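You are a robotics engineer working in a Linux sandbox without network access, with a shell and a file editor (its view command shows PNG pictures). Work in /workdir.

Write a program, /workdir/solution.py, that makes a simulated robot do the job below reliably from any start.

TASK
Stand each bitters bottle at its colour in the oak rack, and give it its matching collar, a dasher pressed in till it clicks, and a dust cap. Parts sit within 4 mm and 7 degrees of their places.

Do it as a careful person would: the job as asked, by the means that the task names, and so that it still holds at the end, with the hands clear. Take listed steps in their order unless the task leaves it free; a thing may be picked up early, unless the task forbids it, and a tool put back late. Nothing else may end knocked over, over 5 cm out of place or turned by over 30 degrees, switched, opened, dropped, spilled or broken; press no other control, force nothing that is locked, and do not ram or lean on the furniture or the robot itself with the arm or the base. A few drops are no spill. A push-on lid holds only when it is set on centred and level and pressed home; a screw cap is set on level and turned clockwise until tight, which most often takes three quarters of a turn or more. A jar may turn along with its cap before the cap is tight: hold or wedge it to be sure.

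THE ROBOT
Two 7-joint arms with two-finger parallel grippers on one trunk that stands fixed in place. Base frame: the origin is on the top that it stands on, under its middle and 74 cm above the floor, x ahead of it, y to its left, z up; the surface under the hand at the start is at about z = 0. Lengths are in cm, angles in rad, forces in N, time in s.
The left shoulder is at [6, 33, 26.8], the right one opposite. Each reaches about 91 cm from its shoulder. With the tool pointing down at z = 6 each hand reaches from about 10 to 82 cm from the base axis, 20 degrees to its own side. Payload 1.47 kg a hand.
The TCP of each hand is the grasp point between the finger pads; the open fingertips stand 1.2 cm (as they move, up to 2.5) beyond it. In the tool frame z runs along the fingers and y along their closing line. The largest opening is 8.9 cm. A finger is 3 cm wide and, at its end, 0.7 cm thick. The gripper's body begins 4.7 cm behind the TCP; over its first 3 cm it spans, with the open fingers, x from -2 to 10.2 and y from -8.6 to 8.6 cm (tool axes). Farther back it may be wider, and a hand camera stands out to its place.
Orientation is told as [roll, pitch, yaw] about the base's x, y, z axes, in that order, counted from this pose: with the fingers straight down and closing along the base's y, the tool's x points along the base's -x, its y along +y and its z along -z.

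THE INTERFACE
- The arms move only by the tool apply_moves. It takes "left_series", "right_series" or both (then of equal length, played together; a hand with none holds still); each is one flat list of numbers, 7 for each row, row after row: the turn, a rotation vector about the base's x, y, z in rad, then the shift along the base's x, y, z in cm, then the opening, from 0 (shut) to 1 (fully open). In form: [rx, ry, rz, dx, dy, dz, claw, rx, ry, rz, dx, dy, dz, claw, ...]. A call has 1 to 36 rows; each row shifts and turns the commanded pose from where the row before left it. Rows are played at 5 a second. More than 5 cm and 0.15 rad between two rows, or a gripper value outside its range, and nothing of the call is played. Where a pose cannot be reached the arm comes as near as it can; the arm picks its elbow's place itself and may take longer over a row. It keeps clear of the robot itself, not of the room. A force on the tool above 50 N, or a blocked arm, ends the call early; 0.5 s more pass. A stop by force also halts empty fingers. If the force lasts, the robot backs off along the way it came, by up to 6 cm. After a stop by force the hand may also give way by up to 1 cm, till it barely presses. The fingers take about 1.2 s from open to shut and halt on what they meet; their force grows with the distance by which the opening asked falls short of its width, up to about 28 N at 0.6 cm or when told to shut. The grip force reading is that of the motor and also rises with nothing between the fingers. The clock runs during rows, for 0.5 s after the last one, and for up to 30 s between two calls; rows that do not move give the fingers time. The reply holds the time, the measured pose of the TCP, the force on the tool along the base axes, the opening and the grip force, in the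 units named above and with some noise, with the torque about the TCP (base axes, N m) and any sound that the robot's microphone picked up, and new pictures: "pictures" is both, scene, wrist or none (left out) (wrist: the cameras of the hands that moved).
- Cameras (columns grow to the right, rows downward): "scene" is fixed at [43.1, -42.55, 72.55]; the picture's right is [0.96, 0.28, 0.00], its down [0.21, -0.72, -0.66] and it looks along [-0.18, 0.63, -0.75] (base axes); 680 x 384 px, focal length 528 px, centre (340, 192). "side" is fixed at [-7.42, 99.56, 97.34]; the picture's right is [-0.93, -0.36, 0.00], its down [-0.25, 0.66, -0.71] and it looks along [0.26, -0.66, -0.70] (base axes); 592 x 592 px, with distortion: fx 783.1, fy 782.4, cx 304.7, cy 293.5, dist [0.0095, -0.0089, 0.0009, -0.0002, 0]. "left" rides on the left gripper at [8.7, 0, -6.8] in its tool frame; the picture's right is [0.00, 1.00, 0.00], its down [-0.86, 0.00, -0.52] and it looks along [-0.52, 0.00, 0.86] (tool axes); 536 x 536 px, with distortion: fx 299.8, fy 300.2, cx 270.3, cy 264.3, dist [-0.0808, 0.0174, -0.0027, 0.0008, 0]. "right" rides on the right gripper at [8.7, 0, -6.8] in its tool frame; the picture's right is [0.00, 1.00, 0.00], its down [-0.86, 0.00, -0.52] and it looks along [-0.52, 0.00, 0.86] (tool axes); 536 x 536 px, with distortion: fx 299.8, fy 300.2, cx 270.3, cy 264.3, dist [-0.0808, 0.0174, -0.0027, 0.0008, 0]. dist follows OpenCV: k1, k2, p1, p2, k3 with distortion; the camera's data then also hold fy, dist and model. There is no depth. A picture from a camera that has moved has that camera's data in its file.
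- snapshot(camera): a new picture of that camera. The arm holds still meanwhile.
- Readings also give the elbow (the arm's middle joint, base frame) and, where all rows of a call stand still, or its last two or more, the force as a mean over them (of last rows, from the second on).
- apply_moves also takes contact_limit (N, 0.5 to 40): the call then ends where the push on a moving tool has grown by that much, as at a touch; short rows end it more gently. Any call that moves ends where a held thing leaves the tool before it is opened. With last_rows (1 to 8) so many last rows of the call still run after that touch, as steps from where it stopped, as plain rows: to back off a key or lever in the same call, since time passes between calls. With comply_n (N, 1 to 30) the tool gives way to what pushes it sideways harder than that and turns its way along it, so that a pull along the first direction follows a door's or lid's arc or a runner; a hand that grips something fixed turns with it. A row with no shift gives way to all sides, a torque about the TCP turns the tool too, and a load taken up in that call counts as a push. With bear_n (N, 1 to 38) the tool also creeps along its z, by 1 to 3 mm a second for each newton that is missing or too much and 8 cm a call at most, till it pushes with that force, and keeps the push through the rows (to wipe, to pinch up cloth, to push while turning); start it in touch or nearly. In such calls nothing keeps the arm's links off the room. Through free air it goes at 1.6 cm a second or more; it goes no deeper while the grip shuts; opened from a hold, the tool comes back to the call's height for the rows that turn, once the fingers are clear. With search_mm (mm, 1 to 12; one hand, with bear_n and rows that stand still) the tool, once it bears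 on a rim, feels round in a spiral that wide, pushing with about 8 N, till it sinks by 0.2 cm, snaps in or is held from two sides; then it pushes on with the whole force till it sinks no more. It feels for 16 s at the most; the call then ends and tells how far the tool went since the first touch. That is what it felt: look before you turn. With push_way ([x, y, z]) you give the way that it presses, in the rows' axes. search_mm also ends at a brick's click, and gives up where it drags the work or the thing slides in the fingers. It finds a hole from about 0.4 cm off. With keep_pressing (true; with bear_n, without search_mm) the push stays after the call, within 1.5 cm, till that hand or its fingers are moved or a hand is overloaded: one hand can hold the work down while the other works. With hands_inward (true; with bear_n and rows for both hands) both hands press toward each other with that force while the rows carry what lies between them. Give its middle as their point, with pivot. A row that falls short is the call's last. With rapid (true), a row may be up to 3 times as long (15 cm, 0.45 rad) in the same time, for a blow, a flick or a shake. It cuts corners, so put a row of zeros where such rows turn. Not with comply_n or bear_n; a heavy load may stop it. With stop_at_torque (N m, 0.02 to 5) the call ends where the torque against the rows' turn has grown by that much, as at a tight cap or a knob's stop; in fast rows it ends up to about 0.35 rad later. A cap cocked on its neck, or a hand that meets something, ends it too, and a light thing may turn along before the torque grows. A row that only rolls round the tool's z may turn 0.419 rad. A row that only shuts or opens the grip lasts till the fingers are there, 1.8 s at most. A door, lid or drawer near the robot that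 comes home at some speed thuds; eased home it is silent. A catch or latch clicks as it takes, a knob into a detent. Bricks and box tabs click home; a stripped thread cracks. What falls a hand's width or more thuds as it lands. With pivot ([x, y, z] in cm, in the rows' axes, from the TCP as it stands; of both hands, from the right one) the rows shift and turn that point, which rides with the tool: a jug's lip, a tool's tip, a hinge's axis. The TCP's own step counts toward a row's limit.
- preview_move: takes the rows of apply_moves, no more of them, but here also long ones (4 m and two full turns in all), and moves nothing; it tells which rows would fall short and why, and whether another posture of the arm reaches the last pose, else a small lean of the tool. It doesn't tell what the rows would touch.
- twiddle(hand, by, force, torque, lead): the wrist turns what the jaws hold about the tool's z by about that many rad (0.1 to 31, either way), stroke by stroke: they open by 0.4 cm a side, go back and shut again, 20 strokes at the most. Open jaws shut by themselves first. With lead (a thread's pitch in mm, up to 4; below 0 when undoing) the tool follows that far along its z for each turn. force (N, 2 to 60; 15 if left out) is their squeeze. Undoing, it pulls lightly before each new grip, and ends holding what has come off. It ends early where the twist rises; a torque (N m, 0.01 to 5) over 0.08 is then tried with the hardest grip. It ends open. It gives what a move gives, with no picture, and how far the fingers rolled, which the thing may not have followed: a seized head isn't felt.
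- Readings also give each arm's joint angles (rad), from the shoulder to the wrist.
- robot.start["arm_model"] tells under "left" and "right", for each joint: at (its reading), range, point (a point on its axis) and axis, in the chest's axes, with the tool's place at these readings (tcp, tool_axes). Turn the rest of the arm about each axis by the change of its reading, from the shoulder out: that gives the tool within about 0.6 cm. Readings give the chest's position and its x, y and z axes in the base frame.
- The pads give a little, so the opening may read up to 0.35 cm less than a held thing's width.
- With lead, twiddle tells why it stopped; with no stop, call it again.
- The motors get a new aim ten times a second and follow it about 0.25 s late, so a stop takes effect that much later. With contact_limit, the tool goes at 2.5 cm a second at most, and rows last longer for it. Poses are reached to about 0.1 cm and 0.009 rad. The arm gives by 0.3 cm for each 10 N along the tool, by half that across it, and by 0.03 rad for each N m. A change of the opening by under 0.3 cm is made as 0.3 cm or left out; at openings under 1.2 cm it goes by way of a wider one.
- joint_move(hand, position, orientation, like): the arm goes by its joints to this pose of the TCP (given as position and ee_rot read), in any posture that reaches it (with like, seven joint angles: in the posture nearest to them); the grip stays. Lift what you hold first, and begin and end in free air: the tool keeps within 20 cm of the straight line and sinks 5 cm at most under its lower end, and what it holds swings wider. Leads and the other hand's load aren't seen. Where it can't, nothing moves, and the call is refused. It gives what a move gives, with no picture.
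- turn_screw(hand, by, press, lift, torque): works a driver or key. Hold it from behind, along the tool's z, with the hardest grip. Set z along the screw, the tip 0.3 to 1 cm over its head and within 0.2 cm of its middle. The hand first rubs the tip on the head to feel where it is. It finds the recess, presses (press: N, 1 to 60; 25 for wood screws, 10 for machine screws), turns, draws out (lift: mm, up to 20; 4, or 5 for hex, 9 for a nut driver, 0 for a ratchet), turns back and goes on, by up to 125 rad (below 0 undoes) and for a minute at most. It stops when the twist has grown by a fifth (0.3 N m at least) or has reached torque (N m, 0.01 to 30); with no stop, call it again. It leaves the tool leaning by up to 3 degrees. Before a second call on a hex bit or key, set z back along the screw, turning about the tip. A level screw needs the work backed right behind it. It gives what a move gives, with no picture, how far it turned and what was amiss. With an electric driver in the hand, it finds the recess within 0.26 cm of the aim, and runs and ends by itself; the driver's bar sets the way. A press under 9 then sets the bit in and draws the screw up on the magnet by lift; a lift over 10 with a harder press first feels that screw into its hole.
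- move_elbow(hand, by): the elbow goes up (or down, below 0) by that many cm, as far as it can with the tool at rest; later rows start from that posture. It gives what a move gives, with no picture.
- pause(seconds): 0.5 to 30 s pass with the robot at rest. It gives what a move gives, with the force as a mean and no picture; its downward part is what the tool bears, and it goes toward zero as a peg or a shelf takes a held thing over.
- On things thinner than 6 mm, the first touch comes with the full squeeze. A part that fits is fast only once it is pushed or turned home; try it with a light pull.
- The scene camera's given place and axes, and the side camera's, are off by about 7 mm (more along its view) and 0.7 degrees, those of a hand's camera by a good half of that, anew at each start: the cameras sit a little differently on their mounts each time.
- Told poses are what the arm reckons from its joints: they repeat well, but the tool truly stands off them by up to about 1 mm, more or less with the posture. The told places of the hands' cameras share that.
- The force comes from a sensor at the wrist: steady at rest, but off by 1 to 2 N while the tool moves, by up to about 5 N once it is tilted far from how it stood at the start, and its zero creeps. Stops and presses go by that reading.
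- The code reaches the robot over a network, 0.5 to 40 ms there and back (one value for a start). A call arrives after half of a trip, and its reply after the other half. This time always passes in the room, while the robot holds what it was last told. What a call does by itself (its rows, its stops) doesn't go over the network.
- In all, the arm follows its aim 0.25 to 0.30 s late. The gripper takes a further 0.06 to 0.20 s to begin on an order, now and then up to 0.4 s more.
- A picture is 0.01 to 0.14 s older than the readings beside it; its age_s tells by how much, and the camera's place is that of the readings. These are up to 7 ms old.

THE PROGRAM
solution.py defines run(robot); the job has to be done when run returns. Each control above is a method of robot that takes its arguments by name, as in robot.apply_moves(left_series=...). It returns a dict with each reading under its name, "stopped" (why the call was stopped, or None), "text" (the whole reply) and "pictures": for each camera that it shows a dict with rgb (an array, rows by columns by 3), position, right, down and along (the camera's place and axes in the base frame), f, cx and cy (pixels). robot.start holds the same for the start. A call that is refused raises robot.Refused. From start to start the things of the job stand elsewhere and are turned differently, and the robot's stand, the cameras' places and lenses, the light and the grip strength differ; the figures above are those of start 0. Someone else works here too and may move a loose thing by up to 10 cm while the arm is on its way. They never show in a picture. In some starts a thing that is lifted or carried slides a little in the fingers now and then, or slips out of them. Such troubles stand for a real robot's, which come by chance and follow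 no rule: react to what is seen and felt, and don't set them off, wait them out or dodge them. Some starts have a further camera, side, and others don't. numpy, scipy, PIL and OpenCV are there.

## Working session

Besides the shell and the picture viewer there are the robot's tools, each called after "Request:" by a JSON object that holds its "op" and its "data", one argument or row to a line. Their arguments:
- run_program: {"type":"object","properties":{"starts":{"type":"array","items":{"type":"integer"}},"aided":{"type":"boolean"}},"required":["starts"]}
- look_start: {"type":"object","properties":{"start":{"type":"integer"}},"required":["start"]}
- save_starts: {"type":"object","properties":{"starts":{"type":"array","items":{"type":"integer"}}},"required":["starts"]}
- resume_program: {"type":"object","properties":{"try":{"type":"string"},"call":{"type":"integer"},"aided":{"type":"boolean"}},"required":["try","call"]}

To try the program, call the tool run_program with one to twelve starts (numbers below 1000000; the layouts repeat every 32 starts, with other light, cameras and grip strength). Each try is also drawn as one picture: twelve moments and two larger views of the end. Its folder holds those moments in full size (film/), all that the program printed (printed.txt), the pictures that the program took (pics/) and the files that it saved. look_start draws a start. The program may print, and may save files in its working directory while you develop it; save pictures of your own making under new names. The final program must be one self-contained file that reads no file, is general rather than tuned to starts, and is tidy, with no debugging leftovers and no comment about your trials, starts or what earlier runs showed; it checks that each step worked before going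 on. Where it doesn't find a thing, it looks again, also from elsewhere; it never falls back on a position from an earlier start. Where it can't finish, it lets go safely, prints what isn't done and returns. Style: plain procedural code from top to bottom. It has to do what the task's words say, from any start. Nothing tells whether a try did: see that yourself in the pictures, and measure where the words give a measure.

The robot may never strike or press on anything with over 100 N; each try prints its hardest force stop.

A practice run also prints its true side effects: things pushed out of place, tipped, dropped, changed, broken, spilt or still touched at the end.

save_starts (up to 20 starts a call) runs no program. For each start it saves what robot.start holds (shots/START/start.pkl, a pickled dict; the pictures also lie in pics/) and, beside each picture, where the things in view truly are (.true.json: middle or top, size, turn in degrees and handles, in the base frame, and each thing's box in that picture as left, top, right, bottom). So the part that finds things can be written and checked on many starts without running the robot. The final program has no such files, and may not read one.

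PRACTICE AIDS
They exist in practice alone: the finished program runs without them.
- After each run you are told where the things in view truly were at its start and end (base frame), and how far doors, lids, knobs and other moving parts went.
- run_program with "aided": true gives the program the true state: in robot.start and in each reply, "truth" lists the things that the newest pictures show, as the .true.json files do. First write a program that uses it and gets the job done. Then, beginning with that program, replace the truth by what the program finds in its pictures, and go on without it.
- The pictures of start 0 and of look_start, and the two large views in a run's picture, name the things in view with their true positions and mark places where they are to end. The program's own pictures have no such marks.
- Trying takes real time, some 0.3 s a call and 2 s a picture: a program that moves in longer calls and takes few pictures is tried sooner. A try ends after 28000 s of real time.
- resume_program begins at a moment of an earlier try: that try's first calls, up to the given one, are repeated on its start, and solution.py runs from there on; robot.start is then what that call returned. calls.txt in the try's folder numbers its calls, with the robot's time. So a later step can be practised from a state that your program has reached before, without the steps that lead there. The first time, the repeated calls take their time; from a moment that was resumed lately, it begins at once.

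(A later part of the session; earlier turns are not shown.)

```bash
cd /workdir/dev; cat src/45_find.py src/50_plan.py
```

```text
# ---------------------------------------------------------------- finding things on the table


def overhead(views, name, z, hiding=()):
    """A map of the level z, by x and y: the median of what the views show there, where two or more do."""
    points = grid(MAP_X, MAP_Y, [z]).reshape(len(MAP_X), len(MAP_Y), 3)
    layers, count = [], 0
    for view in views:
        at = pixels(view, points)
        seen = sample(view.clear, at)[..., None] > 0.9
        for block in hiding:
            eye, top = view.camera[:3, 3], BLOCKS[block.kind][2] - 0.05
            if z < top:
                seen &= gap_to(block, points + (eye - points) * (top - z) / (eye[2] - z))[..., None] > 0
        values = sample(view.rgb if name == 'rgb' else layer(view, name), at)
        layers.append(np.where(seen, values.reshape(*seen.shape[:2], -1), np.float32(99)))
        count = count + seen
    ranked = np.sort(layers, axis=0)
    low, high = (np.take_along_axis(ranked, rank[None], 0)[0] for rank in (np.maximum(count - 1, 0) // 2, count // 2))
    return np.where(count > 1, (low + high) / 2, np.float32(0)).squeeze()


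def find_block(kind, views):
    """The rack or the board, by its edges and the colour of its top, at any turn."""
    size, edges = BLOCKS[kind], SHAPES[kind].edges
    picture = overhead(views, 'rgb', size[2])
    layers = np.dstack([cv2.GaussianBlur(grain(picture, 0.012), (0, 0), 0.7),
                        toned(picture, 'oak' if kind == 'rack' else 'pale')])
    rim = int(size[0] * 0.6 / CELL)
    layers = cv2.copyMakeBorder(layers, rim, rim, rim, rim, cv2.BORDER_CONSTANT)
    top, best = grid(np.arange(-0.46, 0.47, 0.02), np.arange(-0.4, 0.41, 0.05), [1]) * size, (-1,)
    for bearing in np.arange(0, 2 * np.pi if kind == 'rack' else np.pi, 0.03):
        axes, pattern = yawed(bearing), np.zeros((2 * rim + 1, 2 * rim + 1, 3), np.float32)
        rows, columns = np.round((edges[:, :3] @ axes.T)[:, :2] / CELL + rim).astype(int).T
        pattern[rows, columns, :2] = doubled((edges[:, 3:] @ axes.T)[:, 1::-1]) / len(edges)
        rows, columns = np.round((top @ axes.T)[:, :2] / CELL + rim).astype(int).T
        pattern[rows, columns, 2] = 0.5 / len(top)
        _, score, _, (column, row) = cv2.minMaxLoc(cv2.matchTemplate(layers, pattern, cv2.TM_CCORR))
        best = max(best, (score, MAP_X[row], MAP_Y[column], bearing))
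    return refine(thing_at(kind, 'oak', pose_of([best[1], best[2], 0], yawed(best[3]))), views, FLAT)


def rack_colours(views):
    """The number of the rack's hole for each colour, read from the labels."""
    patch, votes = grid(np.arange(-1.8, 1.9, 0.3), [-0.6, 0, 0.6], [0]), 0
    for view in views:
        at = pixels(view, carried(job.blocks['rack'].pose, RACK_LABELS[:, None] + patch))
        votes += np.array([(toned(sample(view.rgb, at), colour) * sample(view.clear, at)).mean(1) for colour in COLOURS])
    return dict(zip(COLOURS, linear_sum_assignment(votes, maximize=True)[1]))


def peaks(views, name, heights, blur, known, count):
    """The spots where the views agree most on a colour or on being busy, away from known things."""
    maps = np.array([cv2.GaussianBlur(level, (0, 0), blur / CELL) - cv2.GaussianBlur(level, (0, 0), (2 + blur) / CELL)
                     for level in (overhead(views, name, z, job.blocks.values()) for z in heights)])
    points = np.moveaxis(grid(MAP_X, MAP_Y, heights).reshape(len(MAP_X), len(MAP_Y), -1, 3), 2, 0)
    x, y, z = np.moveaxis(points, -1, 0)
    maps[(column_gap(x, y, z) < 1) | (x > job.sheet + 3) | (y < job.fence - 2)] = 0
    for thing in known:
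        maps[gap_to(thing, points) < (0.3 if thing.kind in BLOCKS else min(2 * blur, 1.2))] = 0
    spots = []
    while len(spots) < count and maps.max() > 0.08:
        spots.append(points[np.unravel_index(np.argmax(maps), maps.shape)])
        maps[norm((points - spots[-1])[..., :2], axis=-1) < 2.6 * blur + 0.4] = 0
    return spots


def overlaps(thing, others):
    core = carried(thing.pose, 0.7 * SHAPES[thing.kind].edges[:, :3] + 0.3 * SHAPES[thing.kind].middle)
    return any((gap_to(other, core) < 0).mean() > 0.2 or norm(middle(other) - middle(thing)) < 1.2 for other in others)


def find_loose(kind, tone, count, views, known):
    """Up to count things of one kind and colour that are not among the known ones."""
    name, heights, blur, reach = SEARCHES[kind]
    found = []
    for spot in peaks(views, name or tone, heights, blur, known, count + 9):
        if not any(gap_to(other, spot) < 0 for other in found if other.score > SURE[kind]):
            found.append(settle(kind, tone, spot, views, reach, known + found))
        kept = []
        for thing in sorted(found, key=lambda thing: -thing.score):
            doubted = any(other.kind == kind and apart(middle(other), middle(thing)) < 2 for other in job.doubted)
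            if thing.score > (SURE if doubted else LIKELY)[kind] and not overlaps(thing, known + kept):
                kept.append(thing)
        found = kept[:count]
        if len(found) == count and found[-1].score > SURE[kind] + 0.06:
            break
    return found


def find_standing_dashers(views):
    found = []
    for hole in carried(job.blocks['board'].pose, BOARD_HOLES):
        near = showing(views, hole + UP, 5)
        dasher = thing_at('dasher', 'cork', pose_of(hole, np.eye(3)), [job.blocks['board']])
        found.append(sharpen(slide(dasher, near, 0.4, 0.2), near))
    return [dasher for dasher in found if dasher.score > 0.33]


# ---------------------------------------------------------------- planning ways and holds


@lru_cache(None)
def skin(opening, boxes=16):
    """Points on the first so many boxes of the gripper; a fourth number tells how much room each needs besides."""
    points = []
    for number, (low, high) in enumerate(gripper_boxes(opening)[:boxes]):
        step, room = (0.5, 0) if number < 4 else (1.0, 0.2) if number < 10 else (1.5, 0.6)
        box = grid(*[np.linspace(a, b, int(np.ceil((b - a) / step)) + 1) for a, b in zip(low, high)])
        box = box[((box == low) | (box == high)).any(1)]
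        points.append(np.c_[box, np.full(len(box), room)])
    return np.vstack(points)


def laden(hold):
    """Points on the gripper and on the part that it holds."""
    rings = np.vstack([circle(r, z * UP, 10)[:, :3] for r, z in SHAPES[hold.part.kind].corners])
    return np.vstack([skin(hold.size), np.c_[carried(hold.grip, rings), np.zeros(len(rings))]])


def everything(but=None):
    things = [*job.blocks.values(), *job.loose, *(part for stack in job.stacks.values() for part in stack)]
    return [thing for thing in things if thing is not but]


def spread_out(poses, points):
    """The x, y and z of points of the gripper, for each of some poses of the tool."""
    poses = np.array(poses)
    return np.moveaxis(points[:, :3] @ poses[:, :3, :3].transpose(0, 2, 1) + poses[:, None, :3, 3], -1, 0)


def column_gap(x, y, z):
    bulge = np.clip((z - 18) / 6, 0, 1)
    return np.min([np.hypot(x - px, y - py) - radius - wider * bulge for px, py, radius, wider in COLUMNS], axis=0)


def room_at(poses, body, things):
    """For each pose of the tool, the least gap between points of the gripper and the room."""
    x, y, z = points = spread_out(poses, body)
    sheet, next_door = (job.sheet + 0.575 * z - x) * 0.867, np.maximum(y - job.fence, z - TALLEST)
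    gaps = np.min([z, sheet, next_door, column_gap(x, y, z)], axis=0)
    for thing in things:
        (cx, cy, cz), reach = middle(thing), SHAPES[thing.kind].radius + FAR
        near = (abs(x - cx) < reach) & (abs(y - cy) < reach) & (z < cz + min(reach, 8.5))
        if near.any():
            gaps[near] = np.minimum(gaps[near], gap_to(thing, points[:, near].T))
    return np.minimum((gaps - body[:, 3]).min(1), FAR)


def cramp(tools):
    """For poses of the tool, the cost of being near a column, which the robot shuns by about 2 cm."""
    short = np.maximum(0, 3 - column_gap(*spread_out(tools, skin(3.0, 14)[::5])).min(1))
    return np.where(short < 2, short ** 2, np.inf)


def strain(pose):
    """How awkward a pose is for the arm: zero when easy, infinite when plainly out of reach."""
    bearing, _, _, lean_x, lean_y, spin = round_base(pose)
    along = pose[:3, 2]
    outward = unit(heading(bearing) - (heading(bearing) @ along) * along)
    wrist = pose[:3, 3] - 24.7 * along - 7.6 * outward - job.base - 26.8 * UP
    span, free = norm(wrist), norm([wrist[0], wrist[1], max(0, wrist[2])])
    if free < 11.5 or span > 63.5 or abs(spin - np.pi) > np.pi - 0.35:
        return np.inf
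    return (0.25 * max(0, 18 - free) + 0.15 * max(0, span - 58) + 0.6 * max(0, abs(spin - np.pi) - 2)
            + 0.5 * abs(lean_x) + 0.8 * np.hypot(lean_x, lean_y))


def whim():
    """A chance cost that grows with each miss, so that a failed plan isn't simply made again."""
    return job.misses * job.dice.random() / 2


def raised(pose, height, body):
    """A pose lifted to a height, and taken out from a column that would be in the way there."""
    x, y, _, _ = min(COLUMNS, key=lambda column: apart(column, pose[:3, 3]))
    rise, out = max(0, height - pose[2, 3]), unit([pose[0, 3] - x, pose[1, 3] - y, 0])
    poses = [shifted(pose, rise * (UP + slope * out)) for slope in (0, 0.15, 0.3, 0.5)]
    return poses[np.argmax(np.minimum(column_gap(*spread_out(poses, body)).min(1), 4.5))]


def route(start, end, body, things):
    """Ways from one pose to another that pass clear of the things: up, across and down. None if there are none."""
    def gaps_along(ways):
        return room_at([way(t) for way in ways for t in np.linspace(0, 1, int(1.5 * length(way)) + 8)], body, things)

    bearing, _, _, _, _, spin = (round_base(start) + round_base(end)) / 2
    aside = pose_of(job.base + 33 * heading(bearing) + 27 * UP, yawed(bearing - spin) @ DOWNWARD)
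    lowest = TALLEST - 1 - min((body[:, :3] @ pose[2, :3]).min() for pose in (start, end))
    for height, stops in [(height, []) for height in np.arange(lowest, 34, 2.5)] + [(22, [aside]), (28, [aside])]:
        corners = [raised(start, height, body), *stops, raised(end, height, body)]
        across = [arc(a, b) for a, b in zip(corners, corners[1:])]
        gaps = gaps_along(across)
        if gaps.min() > 1.5 or (height > 20 and gaps.min() > min(gaps[0], gaps[-1], 1.0) - 0.1):
            slopes = [gaps_along([line(low, high)]) for low, high in ((start, corners[0]), (end, corners[-1]))
                      if apart(low[:3, 3], high[:3, 3]) > 0]
            if all(gaps.min() > min(gaps[0], 0.8) - 0.15 for gaps in slopes):
                return [line(start, corners[0]), *across, line(corners[-1], end)]
    return None


def backed(pose, distance):
    return shifted(pose, -distance * pose[:3, 2])


def tool_axes(closing, along):
    return np.array([np.cross(closing, along), closing, along]).T


def stances(part):
    """The ways for the jaws to stand round a part: the tool's axes, the width, and the line that the pads touch."""
    axis, found = part.pose[:3, 2], []
    level = job.blocks['board'].pose[:3, 0] if upright(part) else unit(np.cross(axis, UP))
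    for size, low, high in GRIPS[part.kind]:
        for roll, slant in grid(np.arange(24) * np.pi / 12, np.arange(-12, 12) * np.pi / 12):
            closing = turn(roll * axis) @ level
            found.append((tool_axes(closing, turn(slant * closing) @ -axis), size, np.linspace(low, high, 12)))
    if part.kind in ('collar', 'cap') and not upright(part):
        centre = SHAPES[part.kind].middle[2]
        for side, slant in grid([-1, 1], np.arange(-4, 5) * np.pi / 12):
            along = turn(slant * axis) @ np.cross(axis, level)
            found.append((tool_axes(side * axis, along * np.sign(-along[2])), 2 * centre, np.full(12, centre)))
    return [(axes, size, touch) for axes, size, touch in found if axes[2, 2] < -0.45 and abs(axes[2, 1]) < 0.55]


def holds(part, pose):
    """The holds on a part in a pose that leave the fingers room. A grip is that pose in the tool's axes."""
    body, found = thing_at(part.kind, part.tone, pose), []
    others = [thing for thing in everything(but=part)
              if norm(middle(thing) - middle(part)) < SHAPES[thing.kind].radius + 9]
    aside, depth = grid(np.arange(-5, 6) * 0.35, [-0.2, 0.05, 0.22, 0.4, 0.7, 1.0]).T[..., None]
    for axes, size, touch in stances(body):
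        centre, axis, spread = carried(pose, touch.mean() * UP), pose[:3, 2] @ axes, touch - touch.mean()
        places = centre - aside * axes[:, 0] + (depth - fingertip(size)) * axes[:, 2]
        tools, slant = np.array([pose_of(place, axes) for place in places]), np.arccos(-axis[2].clip(-1, 1))
        on_pad = (abs(spread * axis[0] + aside) < 1.42) & (spread * axis[2] < depth)
        cover = on_pad.mean(1) * (np.ptp(touch) or np.minimum(depth[:, 0] + 0.2, 1.8 - abs(aside[:, 0])))
        costs = (strain(tools[len(tools) // 2]) + cramp(tools) + 0.4 * abs(aside[:, 0]) + (size > 3) + whim()
                 + 1.2 * np.maximum(0, 1.3 - cover) + 0.3 * slant + 2 * np.clip(slant - 0.85, 0, 0.5))
        usable = (cover > 0.5) & np.isfinite(costs)
        if usable.any():
            tools, costs = tools[usable], costs[usable]
            shut = gap_to(body, skin(size + 0.5, 4)[:, :3] @ axes.T + tools[:, None, :3, 3]).min(1) > 0.1
            for spare, dearer in ((1.4, 0), (0.6, 0.5)):
                gaps = np.minimum(room_at(tools, skin(size + spare, 4), others), room_at(tools, skin(size, 4), others))
                found += [Record(part=part, tool=tool, grip=inv(tool) @ pose, size=size, opening=size + spare,
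                                 stance=axes.tobytes(), cost=cost + dearer + 2.5 * max(0, 0.3 - gap))
                          for tool, cost, gap, good in zip(tools, costs, gaps, shut) if good and gap > 0.1]
    return found


def seat_poses(seat):
    """The poses in which a part may go onto its seat, each with a cost."""
    return [(0, pose_of(seat, yawed(spin))) for spin in np.arange(24) * np.pi / 12]


def free_spot(part):
    spots = grid(np.arange(20, 39, 2), np.arange(job.fence + 12, 30, 2), [1])
    rings = spots[:, None] + np.vstack([circle(radius, 0, 16)[:, :3] for radius in (2.5, 5, 7.5)])
    crowding = sum((gap_to(thing, rings) < 1) @ np.repeat([9, 3, 1], 16) for thing in everything(but=part))
    return spots[np.argmin(crowding + 0.3 * norm(spots - [31, 10, 0], axis=1))]


def resting_poses(part):
    """The poses in which a part may be put down on a free spot, or a dasher in a free hole, each with a cost."""
    spot, poses = free_spot(part), []
    for cost, rise in enumerate(LAY_DOWN[part.kind]):
        for bearing, roll in grid(np.arange(1 if rise > 1.5 else 8) * np.pi / 4, np.arange(24) * np.pi / 12):
            axes = axes_along(heading(bearing, rise)) @ yawed(roll)
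            x, y, _ = spot - axes @ SHAPES[part.kind].middle
            facing_away = 1 - axes[:, 2] @ unit(spot - job.base)
            poses.append((0.5 * (cost + facing_away), pose_of([x, y, depth_of(part.kind, rise)], axes)))
    for hole in carried(job.blocks['board'].pose, BOARD_HOLES) if part.kind == 'dasher' else ():
        if all(gap_to(thing, hole + 0.5 * UP) > 2 for thing in job.loose if thing is not part):
            poses += seat_poses(hole)
    return poses


def endings(hold, goals, room):
    """The poses of the tool that bring a held part to a goal and leave the gripper so much room, best first."""
    tools, spin = [(cost, pose @ inv(hold.grip)) for cost, pose in goals], round_base(hold.tool)[5]
    tools = [(cost + strain(tool) + 0.1 * abs(round_base(tool)[5] - spin), tool)
             for cost, tool in tools if tool[2, 2] < -0.2 and abs(tool[2, 1]) < 0.3]
    tools = sorted([entry for entry in tools if entry[0] < np.inf], key=lambda entry: entry[0])[:24]
    if not tools:
        return []
    poses, others = [shifted(tool, SLACK[hold.part.kind] * UP) for _, tool in tools], everything(but=hold.part)
    gaps = np.minimum(room_at(poses, skin(hold.size), others), room_at(poses, skin(hold.opening), others))
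    order = np.argsort([cost for cost, _ in tools] + np.maximum(0, 0.6 - gaps))
    return [tools[k][1] for k in order if gaps[k] > room]


def plan_move(part, goals, lift):
    """A hold on a part with which it can be taken to a goal, arriving so high above it. None if there is none."""
    poses = [part.pose] + ([flipped(part).pose] if part.kind == 'collar' and not upright(part) else [])
    tries, asked, others = Counter(), 0, everything(but=part)
    for hold in sorted((hold for pose in poses for hold in holds(part, pose)), key=lambda hold: hold.cost):
        tries[hold.stance] += 1
        if tries[hold.stance] > 20 or asked > 60:
            continue
        approach = [backed(hold.tool, distance) for distance in (HOVER, 2.5, 1, 0)]
        ends = room_at(approach, skin(hold.opening), others).min() > 0.1 and endings(hold, goals, 0.1)
        if not ends:
            continue
        tries[hold.stance], asked = 99, asked + 1
        hold.there = route(job.aim, approach[0], skin(hold.opening), everything())
        if not hold.there or not in_reach(hold.there + [line(approach[0], backed(hold.tool, -0.3))]):
            continue
        for end in ends[:4]:
            back = route(hold.tool, shifted(end, lift * UP), laden(hold), others)
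            if back and in_reach([*hold.there, line(approach[0], hold.tool), *back[:-1],
                                  line(back[-1](0), shifted(end, -2 * UP))]):
                hold.up = back[0](1)[:3, 3] - hold.tool[:3, 3]
                return hold
    return None


def drags(part):
    """Poses in which the shut fingertips rest on a part, each with a way to draw it into the open; best first."""
    top = np.r_[middle(part)[:2], part.pose[2, 3] + depth_of(part.kind, -np.arcsin(part.pose[2, 2].clip(-1, 1)))]
    rim, others, found = carried(part.pose, SHAPES[part.kind].edges[:, :3]) + 0.1 * UP, everything(but=part), []
    ways = circle(3, 0, 12)[:, :3]
    gains = [sum(min(gap_to(other, rim + way / 2).min(), 1.8) for other in others)
             + min(column_gap(*(rim + way / 2).T).min(), 7) / 2 for way in ways]
    for lean, yaw in grid([0, -0.5, 0.5, -0.8, 0.8], np.arange(24) * np.pi / 12):
        axes = yawed(yaw) @ turn([lean, 0, 0]) @ DOWNWARD
        tool = pose_of(top - axes @ [0, 0.75 * np.sign(lean), fingertip(0)], axes)
        for way, gain in zip(ways, gains) if strain(tool) < np.inf else ():
            poses = [backed(tool, HOVER), tool, shifted(tool, way / 2), shifted(tool, way)]
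            cost = strain(tool) + cramp(poses).max() - 2 * gain - abs(way @ axes[:, 0]) / 2 + whim()
            if cost < np.inf and room_at(poses, skin(0), others).min() > 0.05:
                found.append((cost, tool, way))
    return [(tool, way) for _, tool, way in sorted(found, key=lambda entry: entry[0])]
```

```bash
cd /workdir/dev; cat src/60_look.py src/70_job.py
```

```text
# ---------------------------------------------------------------- getting about and looking


def go_to(pose, speed=1.0, onward=()):
    """Takes the hand and its load over the things to a pose, if it could go onward from there. Tells if it is there."""
    ways = route(job.aim, pose, laden(job.load) if job.load else skin(reading('grip_width')), everything())
    if not ways or not in_reach(ways + [line(a, b) for a, b in zip([pose, *onward], onward)]):
        return False
    return follow(ways, speed)


def unwind(swung=0.7):
    """Brings the arm back to its usual posture, high over the table, if its elbow or wrist has swung so far."""
    joints, (x, y, z, _, yaw) = reading('joint angles'), READY
    if max(abs(joints[2]), abs(joints[4])) < swung:
        return
    if not go_to(station(*READY)):
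        glide(raised(job.aim, z, skin(OPENING)))
    try:
        job.reply = job.robot.joint_move(hand=job.hand, position=[x, y, z], orientation=[0, 0, yaw], like=POSTURE)
    except job.robot.Refused:
        return
    job.aim = told_pose()


def visit(pose):
    """Goes to a pose, if need be by way of the arm's usual posture. Tells whether the hand is there."""
    if go_to(pose):
        return True
    unwind(0)
    return go_to(pose)


def look_over():
    """Pictures of the whole table, each time from somewhat different places. The first ones calibrate the camera."""
    unwind()
    aside = min(job.looks, 1) * np.array([*(3 * heading(2.4 * job.looks))[:2], 2, -0.1, 0])
    views = [photograph() for place in SURVEY if visit(station(*(place + aside)))]
    job.looks += 1
    job.calibrated = job.calibrated or calibrate(views)
    return views


def look_round(spot, distance, count, past=(), along=np.zeros(3)):
    """Pictures of a spot from several sides and past some things, with the fingertips about so far from it."""
    unwind(1.2)
    body, options, views, sides = skin(reading('grip_width')), [], [], []
    for pitch, yaw in grid([-0.45, -0.2, 0.1, 0.4], np.arange(16) * np.pi / 8):
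        tool = backed(station(*spot, pitch, yaw), distance + 1.5)
        side = unit(carried(tool, CAMERA_PLACE) - spot)
        sight = spot + np.sign(side @ along) * along + np.outer(np.arange(1, 12, 0.5), side)
        hidden = any(gap_to(thing, sight).min() < 0.2 for thing in past)
        options.append((strain(tool) + cramp([tool])[0] + 6 * hidden - 2 * abs(side @ along), side, tool))
    options = [option for option in options if option[0] < np.inf and room_at(option[2:], body, everything()) > 1.5]
    for _ in range(min(15, len(options))):
        options.sort(key=lambda option: option[0] + sum(4 * max(0, option[1] @ side - 0.2) for side in sides))
        _, side, tool = options.pop(0)
        if len(views) < count and go_to(tool):
            views.append(photograph())
            sides.append(side)
    return views


def having_in_sight(thing, views):
    """The views that should show a loose thing, past the other things."""
    others = everything(but=thing)
    thing.beside = neighbours(middle(thing), others)
    return showing(views, middle(thing), 6, [other for other in others if other.kind != 'cap'])


def still_there(thing, views):
    """Whether a loose thing is about where it was, as far as the views can tell."""
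    views = having_in_sight(thing, views)
    if len(views) < 2 or thing.kind == 'cup':
        return True
    return sharpen(slide(thing, views, 0.4), views).score > LIKELY[thing.kind]


def forget(thing):
    job.loose = [other for other in job.loose if other is not thing]


def at_hand(things, sort):
    """The things of a kind and colour, without those that the hand can't get at for now."""
    return [thing for thing in things if (thing.kind, thing.tone) == sort and id(thing) not in map(id, job.stuck)]


def take_stock(views, stock):
    """Strikes off the loose things that the views no longer show, and finds those of the stock that are missing."""
    job.loose = [thing for thing in job.loose if still_there(thing, views)]
    for (kind, tone), count in stock.items():
        count -= len(at_hand(everything(), (kind, tone)))
        if kind == 'dasher' and count > 0:
            standing = [dasher for dasher in find_standing_dashers(views) if not overlaps(dasher, job.loose)]
            job.loose += standing[:count]
            count -= len(standing)
        if count > 0:
            job.loose += find_loose(kind, tone, count, views, everything())


def restack(colour, spot):
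    for part in job.stacks[colour]:
        part.pose = pose_of([spot[0], spot[1], SEATS[part.kind]], np.eye(3))


def survey():
    """Looks over the whole table and brings all that is known about it up to date."""
    views = look_over()
    for kind in BLOCKS:
        before, found = job.blocks.get(kind), find_block(kind, views)
        if before is None or found.score > 1.5 * agreement(before, views)[0]:
            job.blocks[kind] = found
            for colour in [colour for colour in COLOURS if job.stacks[colour] and kind == 'rack']:
                restack(colour, carried(found.pose @ inv(before.pose), job.stacks[colour][0].pose[:3, 3]))
    if not job.holes:
        job.sheet, job.fence = job.blocks['rack'].pose[:2, 3] + BOUNDS
    if not any(job.stacks.values()):
        job.holes = rack_colours(views)
    take_stock(views, {**PARTS, **CUPS})


def look_for(spot):
    """Searches round a spot for the parts that are missing."""
    views = look_round(np.array([spot[0], spot[1], 2.0]), 17, 4)
    if len(views) > 1:
        take_stock(views, PARTS)


def loose_parts(sort):
    """The loose parts of a sort. While none is known, the table is searched: as a whole, then corner by corner."""
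    if not at_hand(job.loose, sort):
        survey()
    for spot in CORNERS:
        if not at_hand(job.loose, sort):
            look_for(spot)
    return at_hand(job.loose, sort)


def examine(part):
    """Looks closely at a part, unless it plainly stands the right way up. Tells whether it is there."""
    if part.views or (part.pose[2, 2] > 0.98 and part.score > SURE[part.kind]):
        return True
    others = everything(but=part)
    part.views = views = look_round(middle(part), 5, 3, others, part.pose[:3, 2] * (part.kind == 'cap'))
    if not views:
        return part.score > SURE[part.kind]
    part.beside = neighbours(middle(part), others)
    same = righted(sharpen(slide(twin(part), views, 0.4), views), views)
    other = settle(part.kind, part.tone, middle(part), views, 0.6, others)
    best = other if other.score > same.score + 0.04 else same
    part.pose, part.score = best.pose, best.score
    return part.score > LIKELY[part.kind] + 0.07 * (job.round == 0)


# ---------------------------------------------------------------- handling the parts


def aim_finely(pose):
    """Goes to a pose and takes out what the arm is off by. Tells whether it is there."""
    arrived = glide(pose, 0.4)
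    for _ in range(2):
        shift, spin = pose[:3, 3] - told_pose()[:3, 3], turn_between(pose[:3, :3], told_pose()[:3, :3])
        if arrived and (norm(shift) > 0.04 or norm(spin) > 0.012):
            arrived = play([pose_of(job.aim[:3, 3] + 0.8 * shift, turn(0.8 * spin) @ job.aim[:3, :3])])
    return arrived


def feel(way, speed):
    """Moves at so many cm a second until the hand touches something. Tells whether it did."""
    return not glide(shifted(job.aim, way), speed / 22, contact_limit=4)


def holding():
    return abs(reading('grip_width') - job.load.size) < 0.35


def load_pose():
    return told_pose() @ job.load.grip


def last_look(part):
    """Looks at a part from just above it and follows a small shift. Tells whether it is there as it was."""
    views = having_in_sight(part, [photograph()])
    if not views:
        return True
    trace('last', target=slide(twin(part), views, 0.4), view=views[0], was=part.pose)
    if slide(twin(part), views, 0.4).score < LIKELY[part.kind] * (1 - 0.06 * job.misses):
        return False
    part.pose = locate(part, views + part.views, STANDING if upright(part) else LYING, 0.4, np.eye(3)[:2]).pose
    return part.kind != 'cap' or right_way(part, views + part.views) > -0.3


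def pick(hold):
    """Takes a part as planned. Tells whether it is in the hand."""
    part, planned = hold.part, hold.part.pose
    set_jaws(hold.opening)
    if follow(hold.there) and last_look(part):
        tool = part.pose @ inv(planned) @ hold.tool
        if aim_finely(backed(tool, 2.8)) and not feel(2.8 * tool[:3, 2], 2.0):
            set_jaws(0)
            off = carried(inv(told_pose()), tool[:3, 3])
            hold.grip, job.load = shifted(hold.grip, off * [1, 0, 1]), hold
            if reading('grip_width') < 0.3:
                job.doubted.append(part)
        if not (job.load and holding() and glide(shifted(job.aim, hold.up), 0.3) and holding()):
            let_go(hold)
    forget(part)
    job.stuck = []
    return job.load is not None


def let_go(hold):
    """Opens the jaws and draws the hand back. Gives the spot where the part was."""
    spot, job.load = (told_pose() @ hold.grip)[:3, 3], None
    set_jaws(hold.opening)
    glide(backed(job.aim, HOVER + 1))
    return spot


def carry(goals, lift):
    """Takes the held part to so high above one of its goals. Tells whether it is there."""
    for _ in range(2):
        for end in endings(job.load, goals, -0.05)[:8]:
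            if go_to(shifted(end, lift * UP), 0.7, [shifted(end, -2 * UP)]) or not holding():
                return holding()
        unwind(0)
    return False


def measure_grip(view):
    """Finds the held part, which is about upright, in a view, and takes note if it has slid between the pads."""
    load, closing = job.load, view.tool[:3, 1]
    was = thing_at(load.part.kind, load.part.tone, view.tool @ load.grip)
    axes = tool_axes(closing, unit(UP - closing[2] * closing))
    held = locate(was, [view], (0.05, 0.02, 0.3, 0.005, 0.03, 0.005), 1.5, axes.T[2:], axes)
    trace('grip', held=held, view=view, was=was.pose)
    moved = (middle(held) - middle(was)) @ axes
    if abs(moved[0]) > 0.11 or abs(moved[2]) > 0.2 or norm(held.pose[:3, 2] - was.pose[:3, 2]) > 0.055:
        load.grip = inv(view.tool) @ held.pose
    return held


def seat_of(kind, colour):
    """Where the origin of a part belongs."""
    stack = job.stacks[colour]
    x, y, _ = stack[0].pose[:3, 3] if stack else carried(job.blocks['rack'].pose, RACK_HOLES[job.holes[colour]])
    return np.array([x, y, SEATS[kind]])


def sight_seat(colour, view, held):
    """The seat of the held part, as a view shows what it is to go on. None if that isn't there."""
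    stack, rack = job.stacks[colour], job.blocks['rack']
    base = rack if not stack else stack[-1] if held.kind == 'cap' else stack[0]
    seen = thing_at(base.kind, base.tone, base.pose, [held] + [thing for thing in [rack] + stack if thing is not base])
    seen = locate(seen, [view], (0.12, 0.12, 0.08, 1e-4, 1e-4, 1e-4 if stack else 0.005), 0.6, np.eye(3)[:2])
    trace('seat', target=seen, view=view, was=base.pose)
    good = seen.score > (0.28 if stack else 0.18) * (1 - 0.08 * job.misses)
    return carried(seen.pose @ inv(base.pose), seat_of(held.kind, colour)) if good else None


def tool_for(place):
    """The pose of the tool, near its present one, in which the held part stands upright at a place."""
    axes = (job.aim @ job.load.grip)[:3, :3]
    return pose_of(place, turn(swing(axes[:, 2], UP)) @ axes) @ inv(job.load.grip)


def line_up(colour):
    """Brings the held part over its seat and looks at both. Gives the seat as it is seen, or None."""
    kind = job.load.part.kind
    seat, lift = seat_of(kind, colour), ENTRIES[kind] + HOVER
    for _ in range(3):
        if apart(load_pose()[:3, 3], seat) < 1 and load_pose()[2, 2] > 0.995:
            glide(tool_for(seat + lift * UP))
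        elif not carry(seat_poses(seat), lift):
            return None
        view, grip = photograph(), job.load.grip
        if not holding():
            return None
        held = measure_grip(view)
        if norm(job.load.grip[:3, 2] - grip[:3, 2]) < 0.1:
            return sight_seat(colour, view, held)
    return None


def insert(colour):
    """Lowers the held part onto its seat, trying a little to the side when it meets a rim. Tells whether it is in."""
    entry, job.clicked = ENTRIES[job.load.part.kind], False
    for number, (along, across) in enumerate(PROBES):
        if along == across == 0:
            seat = line_up(colour)
        closing = unit(job.aim[:3, 1] * [1, 1, 0])
        aside = along * np.cross(closing, UP) + across * closing
        if seat is None or not aim_finely(tool_for(seat + aside + (entry + 0.7) * UP)):
            return False
        touched = feel(-(entry + 1.4) * UP, 0.9)
        height = load_pose()[2, 3] - seat[2]
        trace('probe', kind=job.load.part.kind, number=number, height=height, touched=touched)
        if not holding() or job.clicked or (touched and height < 0.45 * entry):
            return holding()
        glide(shifted(job.aim, (entry + 0.7 - height) * UP), 0.3)
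    return False


def press_home(dasher):
    """Presses a dasher in with the fingertips on its flange. Tells whether it clicked."""
    axes = turn(swing(job.aim[:3, 2], -UP)) @ job.aim[:3, :3]
    over, job.clicked = pose_of(dasher.pose[:3, 3] + (1.55 + fingertip(1.2)) * UP, axes), False
    if not visit(shifted(over, 3 * UP)):
        return False
    set_jaws(1.25)
    if aim_finely(over):
        free = np.array(reading('force'))
        for _ in range(16 if feel(-1.5 * UP, 0.9) else 0):
            force = reading('force') - free
            if not job.clicked and force[2] < 40:
                play([shifted(job.aim, [0.02 * force[0], 0.02 * force[1], -0.22])])
                trace('push', force=force)
    trace('press', clicked=job.clicked, at=told_pose()[:3, 3] - over[:3, 3])
    glide(shifted(over, HOVER * UP), 0.3)
    return job.clicked


def seen_on_seat(kind, colour, views):
    """The part as the views show it on its seat; None if they don't."""
    seat = seat_of(kind, colour)
    beside = [job.blocks['rack']] + [other for other in job.stacks[colour] if other.kind != kind]
    part = thing_at(kind, PART_TONES.get(kind, colour), pose_of(seat, np.eye(3)), beside)
    part = locate(part, views, (0.15, 0.15, 0.05 if kind == 'bottle' else 0.2, 0.01, 0.01, 1e-4), 0.3, np.eye(3)[:2])
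    if views: trace('sits', target=part, view=views[0], was=pose_of(seat, np.eye(3)))
    return part if part.score > SEATED[kind] and norm(part.pose[:3, 3] - seat) < 0.45 else None


def confirm(kind, colour, views):
    """The part as it sits on its seat, by these views or else by a closer look; None if it isn't there."""
    above = np.r_[seat_of(kind, colour)[:2], 15]
    return seen_on_seat(kind, colour, views) or seen_on_seat(kind, colour, look_round(above, 4, 3))


def adopt(kind, colour, views):
    """Counts a part as fitted if it is seen on its seat, and presses it home if it is a dasher. Tells if it is."""
    clicked, seat, part = job.clicked, seat_of(kind, colour), confirm(kind, colour, views)
    if part:
        job.stacks[colour].append(part)
        restack(colour, seat if kind in ('collar', 'cap') else part.pose[:3, 3])
        part.home = kind != 'dasher' or clicked or any(press_home(part) for _ in range(3))
    return part is not None


def put_down():
    """Puts the held part on a free spot, in whatever pose if need be. Gives the spot where it left the hand."""
    part, grip = job.load.part, job.load.grip
    anyhow = [(0, station(*free_spot(part) + 11 * UP, 0, yaw) @ grip) for yaw in np.arange(12) * np.pi / 6]
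    if carry(resting_poses(part), 2) or (holding() and carry(anyhow, 2)) or holding():
        feel(-job.aim[2, 3] * UP, 1.0)
    return let_go(job.load)


def nudge(part):
    """Draws a part a little way into the open, with the shut fingertips on its top. Tells whether it could try."""
    set_jaws(0)
    for tool, way in drags(part)[:30]:
        if go_to(backed(tool, HOVER), onward=[tool, shifted(tool, way)]):
            trace('nudge', z=tool[:3, 2], x=tool[:3, 0], way=way)
            if aim_finely(shifted(tool, 0.6 * UP)) and feel(-UP, 0.9):
                play([shifted(job.aim, -0.08 * UP)])
                glide(shifted(job.aim, way), 0.06)
            glide(backed(job.aim, HOVER), 0.3)
            return True
    return False


def bring_nearer(part):
    """Moves a part to where it is easier to take. Tells whether there was a way to try."""
    hold, spot = plan_move(part, resting_poses(part), 2), middle(part)
    if hold and pick(hold):
        spot = put_down()
    elif not hold and (part.kind == 'bottle' or not nudge(part)):
        return False
    forget(part)
    look_for(spot)
    return True


def place(colour):
    """Fits the held part and checks that it sits. Tells whether it does."""
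    kind = job.load.part.kind
    kept = not insert(colour) and holding()
    spot = put_down() if kept else let_go(job.load)
    if apart(spot, seat_of(kind, colour)) < 3 and adopt(kind, colour, [photograph()]):
        return True
    if kept:
        survey()
    else:
        look_for(spot)
    return False


def fit(kind, colour):
    """Finds a part of this kind for one bottle and fits it, or gives up after some attempts."""
    passed, job.clicked = Counter(), False
    if job.round and adopt(kind, colour, []):
        return
    for job.misses in range(10):
        parts = loose_parts((kind, PART_TONES.get(kind, colour)))
        if not parts:
            return
        part = min(parts, key=lambda part: (passed[id(part)], part.pose[2, 2] < 0.98, -part.score))
        passed[id(part)] += 1
        trace('try', kind=kind, colour=colour, attempt=job.misses, part=part)
        if not examine(part):
            forget(part)
            job.doubted.append(part)
            look_for(middle(part))
            continue
        unwind()
        sure = kind != 'cap' or upright(part) or right_way(part, part.views) > 0.3
        if kind == 'cap' and not upright(part): trace('way', votes=float(right_way(part, part.views)))
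        hold = sure and plan_move(part, seat_poses(seat_of(kind, colour)), ENTRIES[kind] + HOVER)
        trace('plan', hold=hold)
        if not hold:
            if all(passed[id(other)] for other in parts) and not bring_nearer(part):
                job.stuck.append(part)
        elif not pick(hold):
            look_for(middle(part))
        elif place(colour):
            return


def inspect():
    """Looks at the rack once more, and strikes off the topmost parts that are no longer on it."""
    views = look_round(middle(job.blocks['rack']) + 14 * UP, 10, 3)
    for colour, stack in job.stacks.items():
        while stack and not confirm(stack[-1].kind, colour, showing(views, middle(stack[-1]), 3)):
            stack.pop()


def shortfalls():
    missing = [f'the {kind} for {colour} is not fitted' for colour in COLOURS
               for kind in list(SEATS)[len(job.stacks[colour]):]]
    return missing + [f'the dasher for {colour} did not click' for colour in COLOURS
                      for part in job.stacks[colour] if not part.home]


def run(robot):
    job.robot, job.reply, job.load, job.clicked = robot, robot.start, None, False
    job.white, job.mount, job.calibrated, job.looks = np.float32([200, 200, 200]), np.zeros(6), False, 0
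    job.blocks, job.holes, job.sheet, job.fence = {}, {}, 52.0, MAP_Y[0]
    job.loose, job.stacks = [], {colour: [] for colour in COLOURS}
    job.misses, job.dice = 0, np.random.default_rng(0)
    use('right')
    go_to(station(*PARKED))
    use('left')
    for job.round in range(3):
        job.doubted, job.stuck = [], []
        survey()
        for level, kind in enumerate(SEATS):
            for colour in reversed(COLOURS):
                if len(job.stacks[colour]) == level:
                    fit(kind, colour)
        inspect()
        if all(len(stack) == len(SEATS) for stack in job.stacks.values()):
            break
    visit(station(*READY))
    print('Not done: ' + '; '.join(shortfalls()) + '.' if shortfalls() else 'All five bottles are complete.')
```

```bash
cd /workdir/dev; cat x_dev.py lib.py t9.py t17.py an.py tr.sh build.py ed.py
```

```text
import pickle, time, traceback, os
LOG=open('trace.txt','w'); RAW=[]; EV=[]; STATE=[]
def out(*a):
    print(f"[{job.reply['t']:.0f}|{NCALL[0]}]",*a,file=LOG); LOG.flush()
def fmt(v):
    if isinstance(v,np.ndarray): return str(np.round(v,2).tolist()).replace(' ','')
    if isinstance(v,float): return f'{v:.2f}'
    if isinstance(v,Record) and hasattr(v,'kind'): return f"{v.kind}/{v.tone}@{fmt(middle(v))}a{fmt(v.pose[:3,2]) if v.pose[2,2]<.999 else ''}s{v.score:.2f}"
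    if isinstance(v,Record) and hasattr(v,'stance'): return f"cost{v.cost:.2f} z{fmt(v.tool[:3,2])} x{fmt(v.tool[:3,0])} grip{fmt(v.grip[:3,3])}{fmt(v.grip[:3,2])} w{v.size}/{v.opening:.1f}"
    return str(v)
def trace(tag,**k):
    view=k.pop('view',None); was=k.pop('was',None); t=k.get('held') or k.get('target')
    if was is not None:
        A=view.tool[:3,:3] if tag=='grip' else np.eye(3)
        k['d']=(middle(t)-carried(was,SHAPES[t.kind].middle))@A; k['r']=np.degrees(swing(was[:3,2],t.pose[:3,2])@A).round(0)
        EV.append((tag,view.n,t.kind,t.tone,t.pose.copy(),was.copy(),[(b.kind,b.tone,b.pose.copy()) for b in t.beside]))
    out(tag,*[f'{a}={fmt(b)}' for a,b in k.items()])
NCALL=[0]
class Spy:
    def __init__(s,r): s.r=r; s.start=r.start; s.Refused=r.Refused
    def __getattr__(s,n):
        def f(**k):
            try: r=getattr(s.r,n)(**k)
            except s.Refused as e: out('  ! REFUSED',n,str(e)[:150]); raise
            NCALL[0]+=1
            if n=='joint_move': out('  jm',np.round(job.reply[k['hand']+'_joint angles'],1))
            if n=='preview_move':
                bad=[v for a,v in r.items() if 'fall short' in a]
                if bad: out('  preview',str(bad)[:150])
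                return r
            extra=[l[:110] for l in r['text'].split('\n') if not l.startswith(('left_','right_','t:','chest','left joints','right joints')) and 'as much as was asked' not in l]
            if extra and n!='move_elbow': out('  !',n,extra,'w',r.get('left_grip_width'))
            if 'left_elbow' in r: STATE.append((NCALL[0],r['t'],*r['left_position'],*r['left_force'],r['left_grip_width'],*r['left_elbow'],*r['left_joint angles']))
            return r
        return f
_view_of=view_of
def view_of(picture,place,opening):
    v=_view_of(picture,place,opening); v.n=len(RAW)
    RAW.append(dict(picture={**picture,'rgb':cv2.imencode('.png',picture['rgb'])[1]},place=place,opening=opening,call=NCALL[0],t=job.reply['t'],truth=job.reply.get('truth'))); return v
def wrap(name,post=None):
    g=globals(); f=g[name]
    def w(*a,**k):
        t=time.time(); n=len(RAW); r=f(*a,**k); out(name,f'views{n}-{len(RAW)} {time.time()-t:.0f}s',post(r,*a) if post else ''); return r
    g[name]=w
def wanted():
    have=[(t.kind,t.tone) for t in everything()]
    return {k:n-have.count(k) for k,n in {**PARTS,**CUPS}.items() if n!=have.count(k)}
def world(): return [(t.kind,t.tone,t.pose.copy()) for t in everything()]
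def _s(r,*a):
    EV.append(('world',len(RAW),world())); return 'wanted '+str(wanted())+' odd: '+' '.join(fmt(t) for t in job.loose if not t.pose[2,2]>.98 or t.score<SURE[t.kind] and t.kind!='cup')
wrap('survey',_s); wrap('look_for',_s); wrap('examine',lambda r,p:f'{r} {fmt(p)}'); wrap('bring_nearer',lambda r,p:r); wrap('pick',lambda r,hold:f'{r} {fmt(hold.part)} w{reading("grip_width")}'); wrap('put_down',lambda r:fmt(r)); wrap('carry',lambda r,*a:f'{r} z{fmt(job.aim[:3,2])} x{fmt(job.aim[:3,0])}'); wrap('inspect',_s)
_run=run
def run(robot):
    t=time.time()
    try: _run(Spy(robot))
    except Exception: out('CRASH',traceback.format_exc()); print(traceback.format_exc()[-600:])
    out('end',round(time.time()-t),{c:len(s) for c,s in job.stacks.items()})
    pickle.dump(dict(raw=RAW,ev=EV,mount=job.mount,state=np.array(STATE)),open('log.pkl','wb'))
import glob,pickle,json,time,sys,os
exec(''.join(open(f).read() for f in sorted(glob.glob('/workdir/dev/src/*.py'))))
np.set_printoptions(precision=3,suppress=True,linewidth=200)
def reset():
    job.white=np.float32([200,200,200]); job.mount=np.zeros(6); job.hand='left'; job.base=BASES['left']; job.holes={}; job.fence=-28; job.aim=station(*READY); job.claw=1; job.reply={'left_joint angles':[0]*7,'left_grip_width':3.0}
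def old_views(run,hand='left'):
    st,log=pickle.load(open(f'/workdir/runs/{run}/log.pkl','rb'))
    return [view_of(hand,(e[2] if len(e)>2 else e[1])['pictures'][hand],e[1][hand+'_position'],e[1][hand+'_grip_width']) for e in log if e[0]==hand]
def truth_of(start):
    return json.load(open(f'/workdir/shots/{start%32}/pics/000_scene.true.json'))['things']
def u8(rgb): return (rgb[...,::-1]*200).clip(0,255).astype(np.uint8)
def tile(ims,cols,out='/workdir/dev/a.png'):
    ims=[i if i.ndim==3 else cv2.cvtColor(i,cv2.COLOR_GRAY2BGR) for i in ims]
    h=max(i.shape[0] for i in ims);w=max(i.shape[1] for i in ims)
    M=np.zeros(((len(ims)+cols-1)//cols*h,cols*w,3),np.uint8)
    for i,im in enumerate(ims): M[i//cols*h:i//cols*h+im.shape[0],i%cols*w:i%cols*w+im.shape[1]]=im
    cv2.imwrite(out,M)
RUNS={0:'008_start0',3:'006_start3',28:'006_start28',35:'007_start35',40:'007_start40'}
def draw(view,things,scale=1,crop=None,size=300):
    if crop is not None:
        c=pixels(view,crop[0]); s=size/2/(crop[1]*300/norm(view.camera[:3,3]-crop[0])); o=size/2-s*c; sz=(size,size)
    else: s=scale; o=np.zeros(2); sz=(int(536*s),)*2
    im=cv2.warpAffine(u8(view.rgb),np.array([[s,0,o[0]],[0,s,o[1]]]),sz,flags=cv2.INTER_CUBIC)
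    for t in things:
        for a in pixels(view,outline(t,view)[0])*s+o: cv2.circle(im,(int(round(a[0])),int(round(a[1]))),0 if crop is None else 1,(255,255,0),-1)
    return im
def vs_truth(t,T):
    c=middle(t); m=[x for x in T if t.kind in x['name'].split()[-1] and (t.tone not in COLOURS or t.tone in x['name'])]
    s=f'{t.kind:6s} {t.tone:6s} {c.round(2)} tilt {np.degrees(np.arccos(t.pose[2,2].clip(-1,1))):.0f} sc {t.score:.2f}'
    if m:
        x=min(m,key=lambda x:norm(c-x['centre'])); e=c-x['centre']; s+=f" err {e.round(2)} T{x['tilt']}"+(' BAD' if norm(e)>.3 else '')
    return s
def sub(p,a,b):
    p='/workdir/dev/src/'+p; s=open(p).read(); assert s.count(a)==1,(p,s.count(a),a); open(p,'w').write(s.replace(a,b))
def trace(*a,**k): pass
class Run:
    def __init__(s,name):
        s.D=pickle.load(open(glob.glob(f'/workdir/runs/{name}/log.pkl')[-1],'rb')); reset(); m=s.D['mount']; job.mount=m['left'] if isinstance(m,dict) else m; s.cache={}
        job.load=None; job.misses=0; job.stuck=[]; job.dice=np.random.default_rng(0); job.doubted=[]; job.round=0; job.stacks={c:[] for c in COLOURS}; job.loose=[]; job.blocks={}; job.sheet=52
    def view(s,n):
        if n not in s.cache:
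            r=s.D['raw'][n]; p={**r['picture'],'rgb':cv2.imdecode(r['picture']['rgb'],1)}
            s.cache[n]=view_of(p,r['place'],r['opening']); s.cache[n].n=n
        return s.cache[n]
    def views(s,a,b): return [s.view(n) for n in range(a,b)]
    def truth(s,n): return s.D['raw'][n]['truth']
    def world(s,n):
        """state of the world as last recorded at or before view n"""
        e=[e for e in s.D['ev'] if e[0]=='world' and e[1]<=n][-1]
        T=[thing_at(*t) for t in e[2]]
        job.blocks={t.kind:t for t in T if t.kind in BLOCKS}; job.loose=[t for t in T if t.kind not in BLOCKS]
        job.sheet,job.fence=job.blocks['rack'].pose[:2,3]+BOUNDS
        return T
exec(open('/workdir/dev/lib.py').read())
for run in sys.argv[1:]:
    R=Run(run); V=R.views(0,10); t=time.time()
    look_over=lambda:V
    job.holes={}; survey(); print(run,round(time.time()-t),job.holes.values(),[round(b.score,2) for b in job.blocks.values()])
    T=R.truth(9) or truth_of(int(run.split('start')[1]))
    for k in LIKELY: print(k,[round(x.score,2) for x in job.loose if x.kind==k])
    for x in job.loose:
        s=vs_truth(x,T)
        if 'BAD' in s or x.pose[2,2]<.98: print('  ',s)
exec(open('/workdir/dev/lib.py').read())
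for run in ('014_start28','014_start16'):
    R=Run(run); T=R.world(12); job.loose=[t for t in job.loose if t.kind in('cap','cup')]
    job.aim={h:station(*READY[h]) for h in BASES}; job.claw={h:1 for h in BASES}; job.reply={h+'_joint angles':[0]*7 for h in BASES}
    job.holes={c:i for i,c in enumerate(COLOURS)}
    def in_reach(hand,ways):
        global W; W=ways; return True
    for p in sorted([t for t in job.loose if t.kind=='cap'],key=lambda t:apart(middle(t),(6,33)))[:2]:
        for goal,lift in ((seat_poses(seat_of('cap','yellow')),5.7),(resting_poses(p),2)):
            t=time.time(); h=plan_move('left',p,goal,lift)
            print(run,middle(p).round(1),p.pose[:3,2].round(2),round(time.time()-t,1),h and (round(h.cost,2),h.tool[:3,2].round(2),h.tool[:3,0].round(2),h.grip[:3,3].round(2),h.opening,column_gap(*spread_out([h.tool],skin(3,slice(14)))).min().round(2),column_gap(*spread_out([h.tool],skin(3))).min().round(2)))
            if h: print('    ',[w(1)[:3,3].round(0).tolist() for w in W])
#!/usr/bin/env python3
import sys,pickle,re,glob,numpy as np
np.set_printoptions(precision=2,suppress=True,linewidth=200)
def short(l):
    l=re.sub(r'(-?\d+\.\d\d+)',lambda m:f'{float(m[1]):.1f}' if abs(float(m[1]))>=1 else m[1],l)
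    for a,b in (('/black',''),('/cork',''),('wanted {} ',''),('odd: ',''),("left hand out of reach, approached as far as the arm can: ",'SHORT '),('apply_moves ',''),('; the commanded pose is now the measured one',''),('-0.0,','0,'),('0.0,','0,'),('kind=',''),('colour=',''),('attempt=','#'),('part=',''),('target=',''),('held=',''),('views','v')): l=l.replace(a,b) if a not in('-0.0,','0.0,') else re.sub(r'(?<![\d.])'+a.replace('.','\\.'),b,l)
    return l
for pat in sys.argv[1:]:
  for run in sorted(glob.glob('/workdir/runs/'+pat)):
    print('=====',run.split('/')[-1])
    L=open(run+'/trace.txt').read().split('\n'); prev=0; N=[]; seen={}; skipped=0
    for l in L:
        b=l.split('] ',1)[-1]; tag=b.split(' ')[0]; show=True
        if tag=='try': show='attempt=0' not in l
        elif tag=='plan': show='None' in l or 'False' in l
        elif tag=='carry': show='False' in l
        elif tag=='examine': show='False' in l
        elif tag=='way': show=float(l.split('=')[-1])<0.5
        elif tag=='push': show=False; prev=eval(re.search(r'force=(\S+)',l)[1])[2]
        elif b.startswith('  jm') or tag in('bring_nearer','inspect'): show=False
        elif tag=='pick': show='True' not in l or 'right' in l
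        elif tag=='probe':
            show=False; n=int(re.search(r'number=(\d+)',l)[1]); h=float(re.search(r'height=(\S+)',l)[1])
            if n: N.append(round(h,2))
            if (h<0.5 and (n or abs(h)>0.25)) or n==15: show=True; l+=f' {N[:2]}'; N=[]
        elif tag in('grip','seat','sits','last'):
            d=np.array(eval(re.search(r' d=(\S+)',l)[1])); r=np.array(eval(re.search(r' r=(\S+)',l)[1])); s=float(re.search(r's(-?\d\.\d\d) ',l)[1])
            show=abs(d).max()>(0.19 if tag=='grip' else 0.29) or abs(r).max()>3 or s<0.33
        elif tag=='press': show='True' not in l
        elif 'heard: snap' in l or 'preview' in l: show=False
        if show:
            key=re.sub(r'[-\d.]+','',b)[:70] if tag not in('grip','probe','survey') else l; seen[key]=seen.get(key,0)+1
            if seen[key]<=2: print(short(l)[:185])
            else: skipped+=1
    try: D=pickle.load(open(run+'/log.pkl','rb'))
    except Exception: continue
    S=D['state']; print('skipped',skipped,'click N',prev,'elbow zmin',S[:,11].min(),'Fmax',np.linalg.norm(S[:,5:8],axis=1).max().round(1),'views',len(D['raw']))
#!/bin/bash
# tr.sh run t0 t1 : trace between sim times
awk -F'[][|]' -v a=$2 -v b=$3 '$2>=a && $2<=b' /workdir/runs/$1/trace.txt | grep -v "push force" | sed -e 's/left hand out of reach, approached as far as the arm can/SHORT/; s/-0\.0,/0,/g; s/\/black//; s/\/cork//; s/kind=//; s/colour=//; s/part=//; s/hold=//' | awk '/preview/{n++; if(n>2) next} !/preview/{if(n>2) print "   (" n " previews failed)"; n=0} {print}' | cut -c1-${4:-170}
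#!/usr/bin/env python3
# build.py [main file]  -> solution.py
import sys,glob
src=''.join(open(f).read() for f in sorted(glob.glob('/workdir/dev/src/*.py')))
for f in sys.argv[1:]: src+='\n\n'+open(f).read()
open('/workdir/solution.py','w').write(src.rstrip()+'\n')
compile(src,'solution.py','exec')
print(len(src.splitlines()),'lines')
import glob
def sub(a,b):
    hits=[f for f in glob.glob('/workdir/dev/src/*.py') if a in open(f).read()]
    assert len(hits)==1 and open(hits[0]).read().count(a)==1,(hits,a)
    s=open(hits[0]).read(); open(hits[0],'w').write(s.replace(a,b))
def redef(name,text):
    """replace a whole top-level function"""
    import re
    for f in glob.glob('/workdir/dev/src/*.py'):
        s=open(f).read(); m=re.search(r'^def '+name+r'\(.*?\n\n\n',s,re.S|re.M)
        if m: open(f,'w').write(s[:m.start()]+(text.strip('\n')+'\n\n\n' if text else '')+s[m.end():]); return
    raise KeyError(name)
```

```bash
cd /workdir/dev; time python3 t9.py 016_start11 016_start48 2>&1 | tail -40
```

```text
016_start11 20 dict_values([np.int64(0), np.int64(1), np.int64(2), np.int64(3), np.int64(4)]) [0.81, 0.83]
bottle [0.64, 0.71, 0.77, 0.71, 0.63]
collar [0.74, 0.61, 0.69, 0.76, 0.76]
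dasher [0.59, 0.57, 0.57, 0.63, 0.45]
cap [0.8, 0.8, 0.8, 0.79, 0.77]
cup [0.58, 0.52, 0.5]
   collar orange [36.39 48.11  1.39] tilt 90 sc 0.61 err [-0.01 -0.09 -0.01] T90
   collar yellow [38.09 18.87  1.45] tilt 89 sc 0.69 err [-0.11 -0.03  0.05] T90
   dasher cork   [26.82 49.14  1.47] tilt 56 sc 0.45
016_start48 14 dict_values([np.int64(0), np.int64(1), np.int64(2), np.int64(3), np.int64(4)]) [0.83, 0.82]
bottle [0.63, 0.75, 0.81, 0.59, 0.63]
collar [0.75, 0.75, 0.82, 0.78, 0.77]
dasher [0.54, 0.6, 0.58, 0.6, 0.58]
cap [0.81, 0.78, 0.78, 0.69, 0.69]
cup [0.69]
   cap    black  [16.35 25.2   0.84] tilt 90 sc 0.69 err [ 0.15 -0.    0.04] T90
   cap    black  [15.39 27.37  0.83] tilt 89 sc 0.69 err [ 0.09 -0.03  0.03] T90
real	0m36.689s
user	0m34.691s
sys	0m1.700s
```

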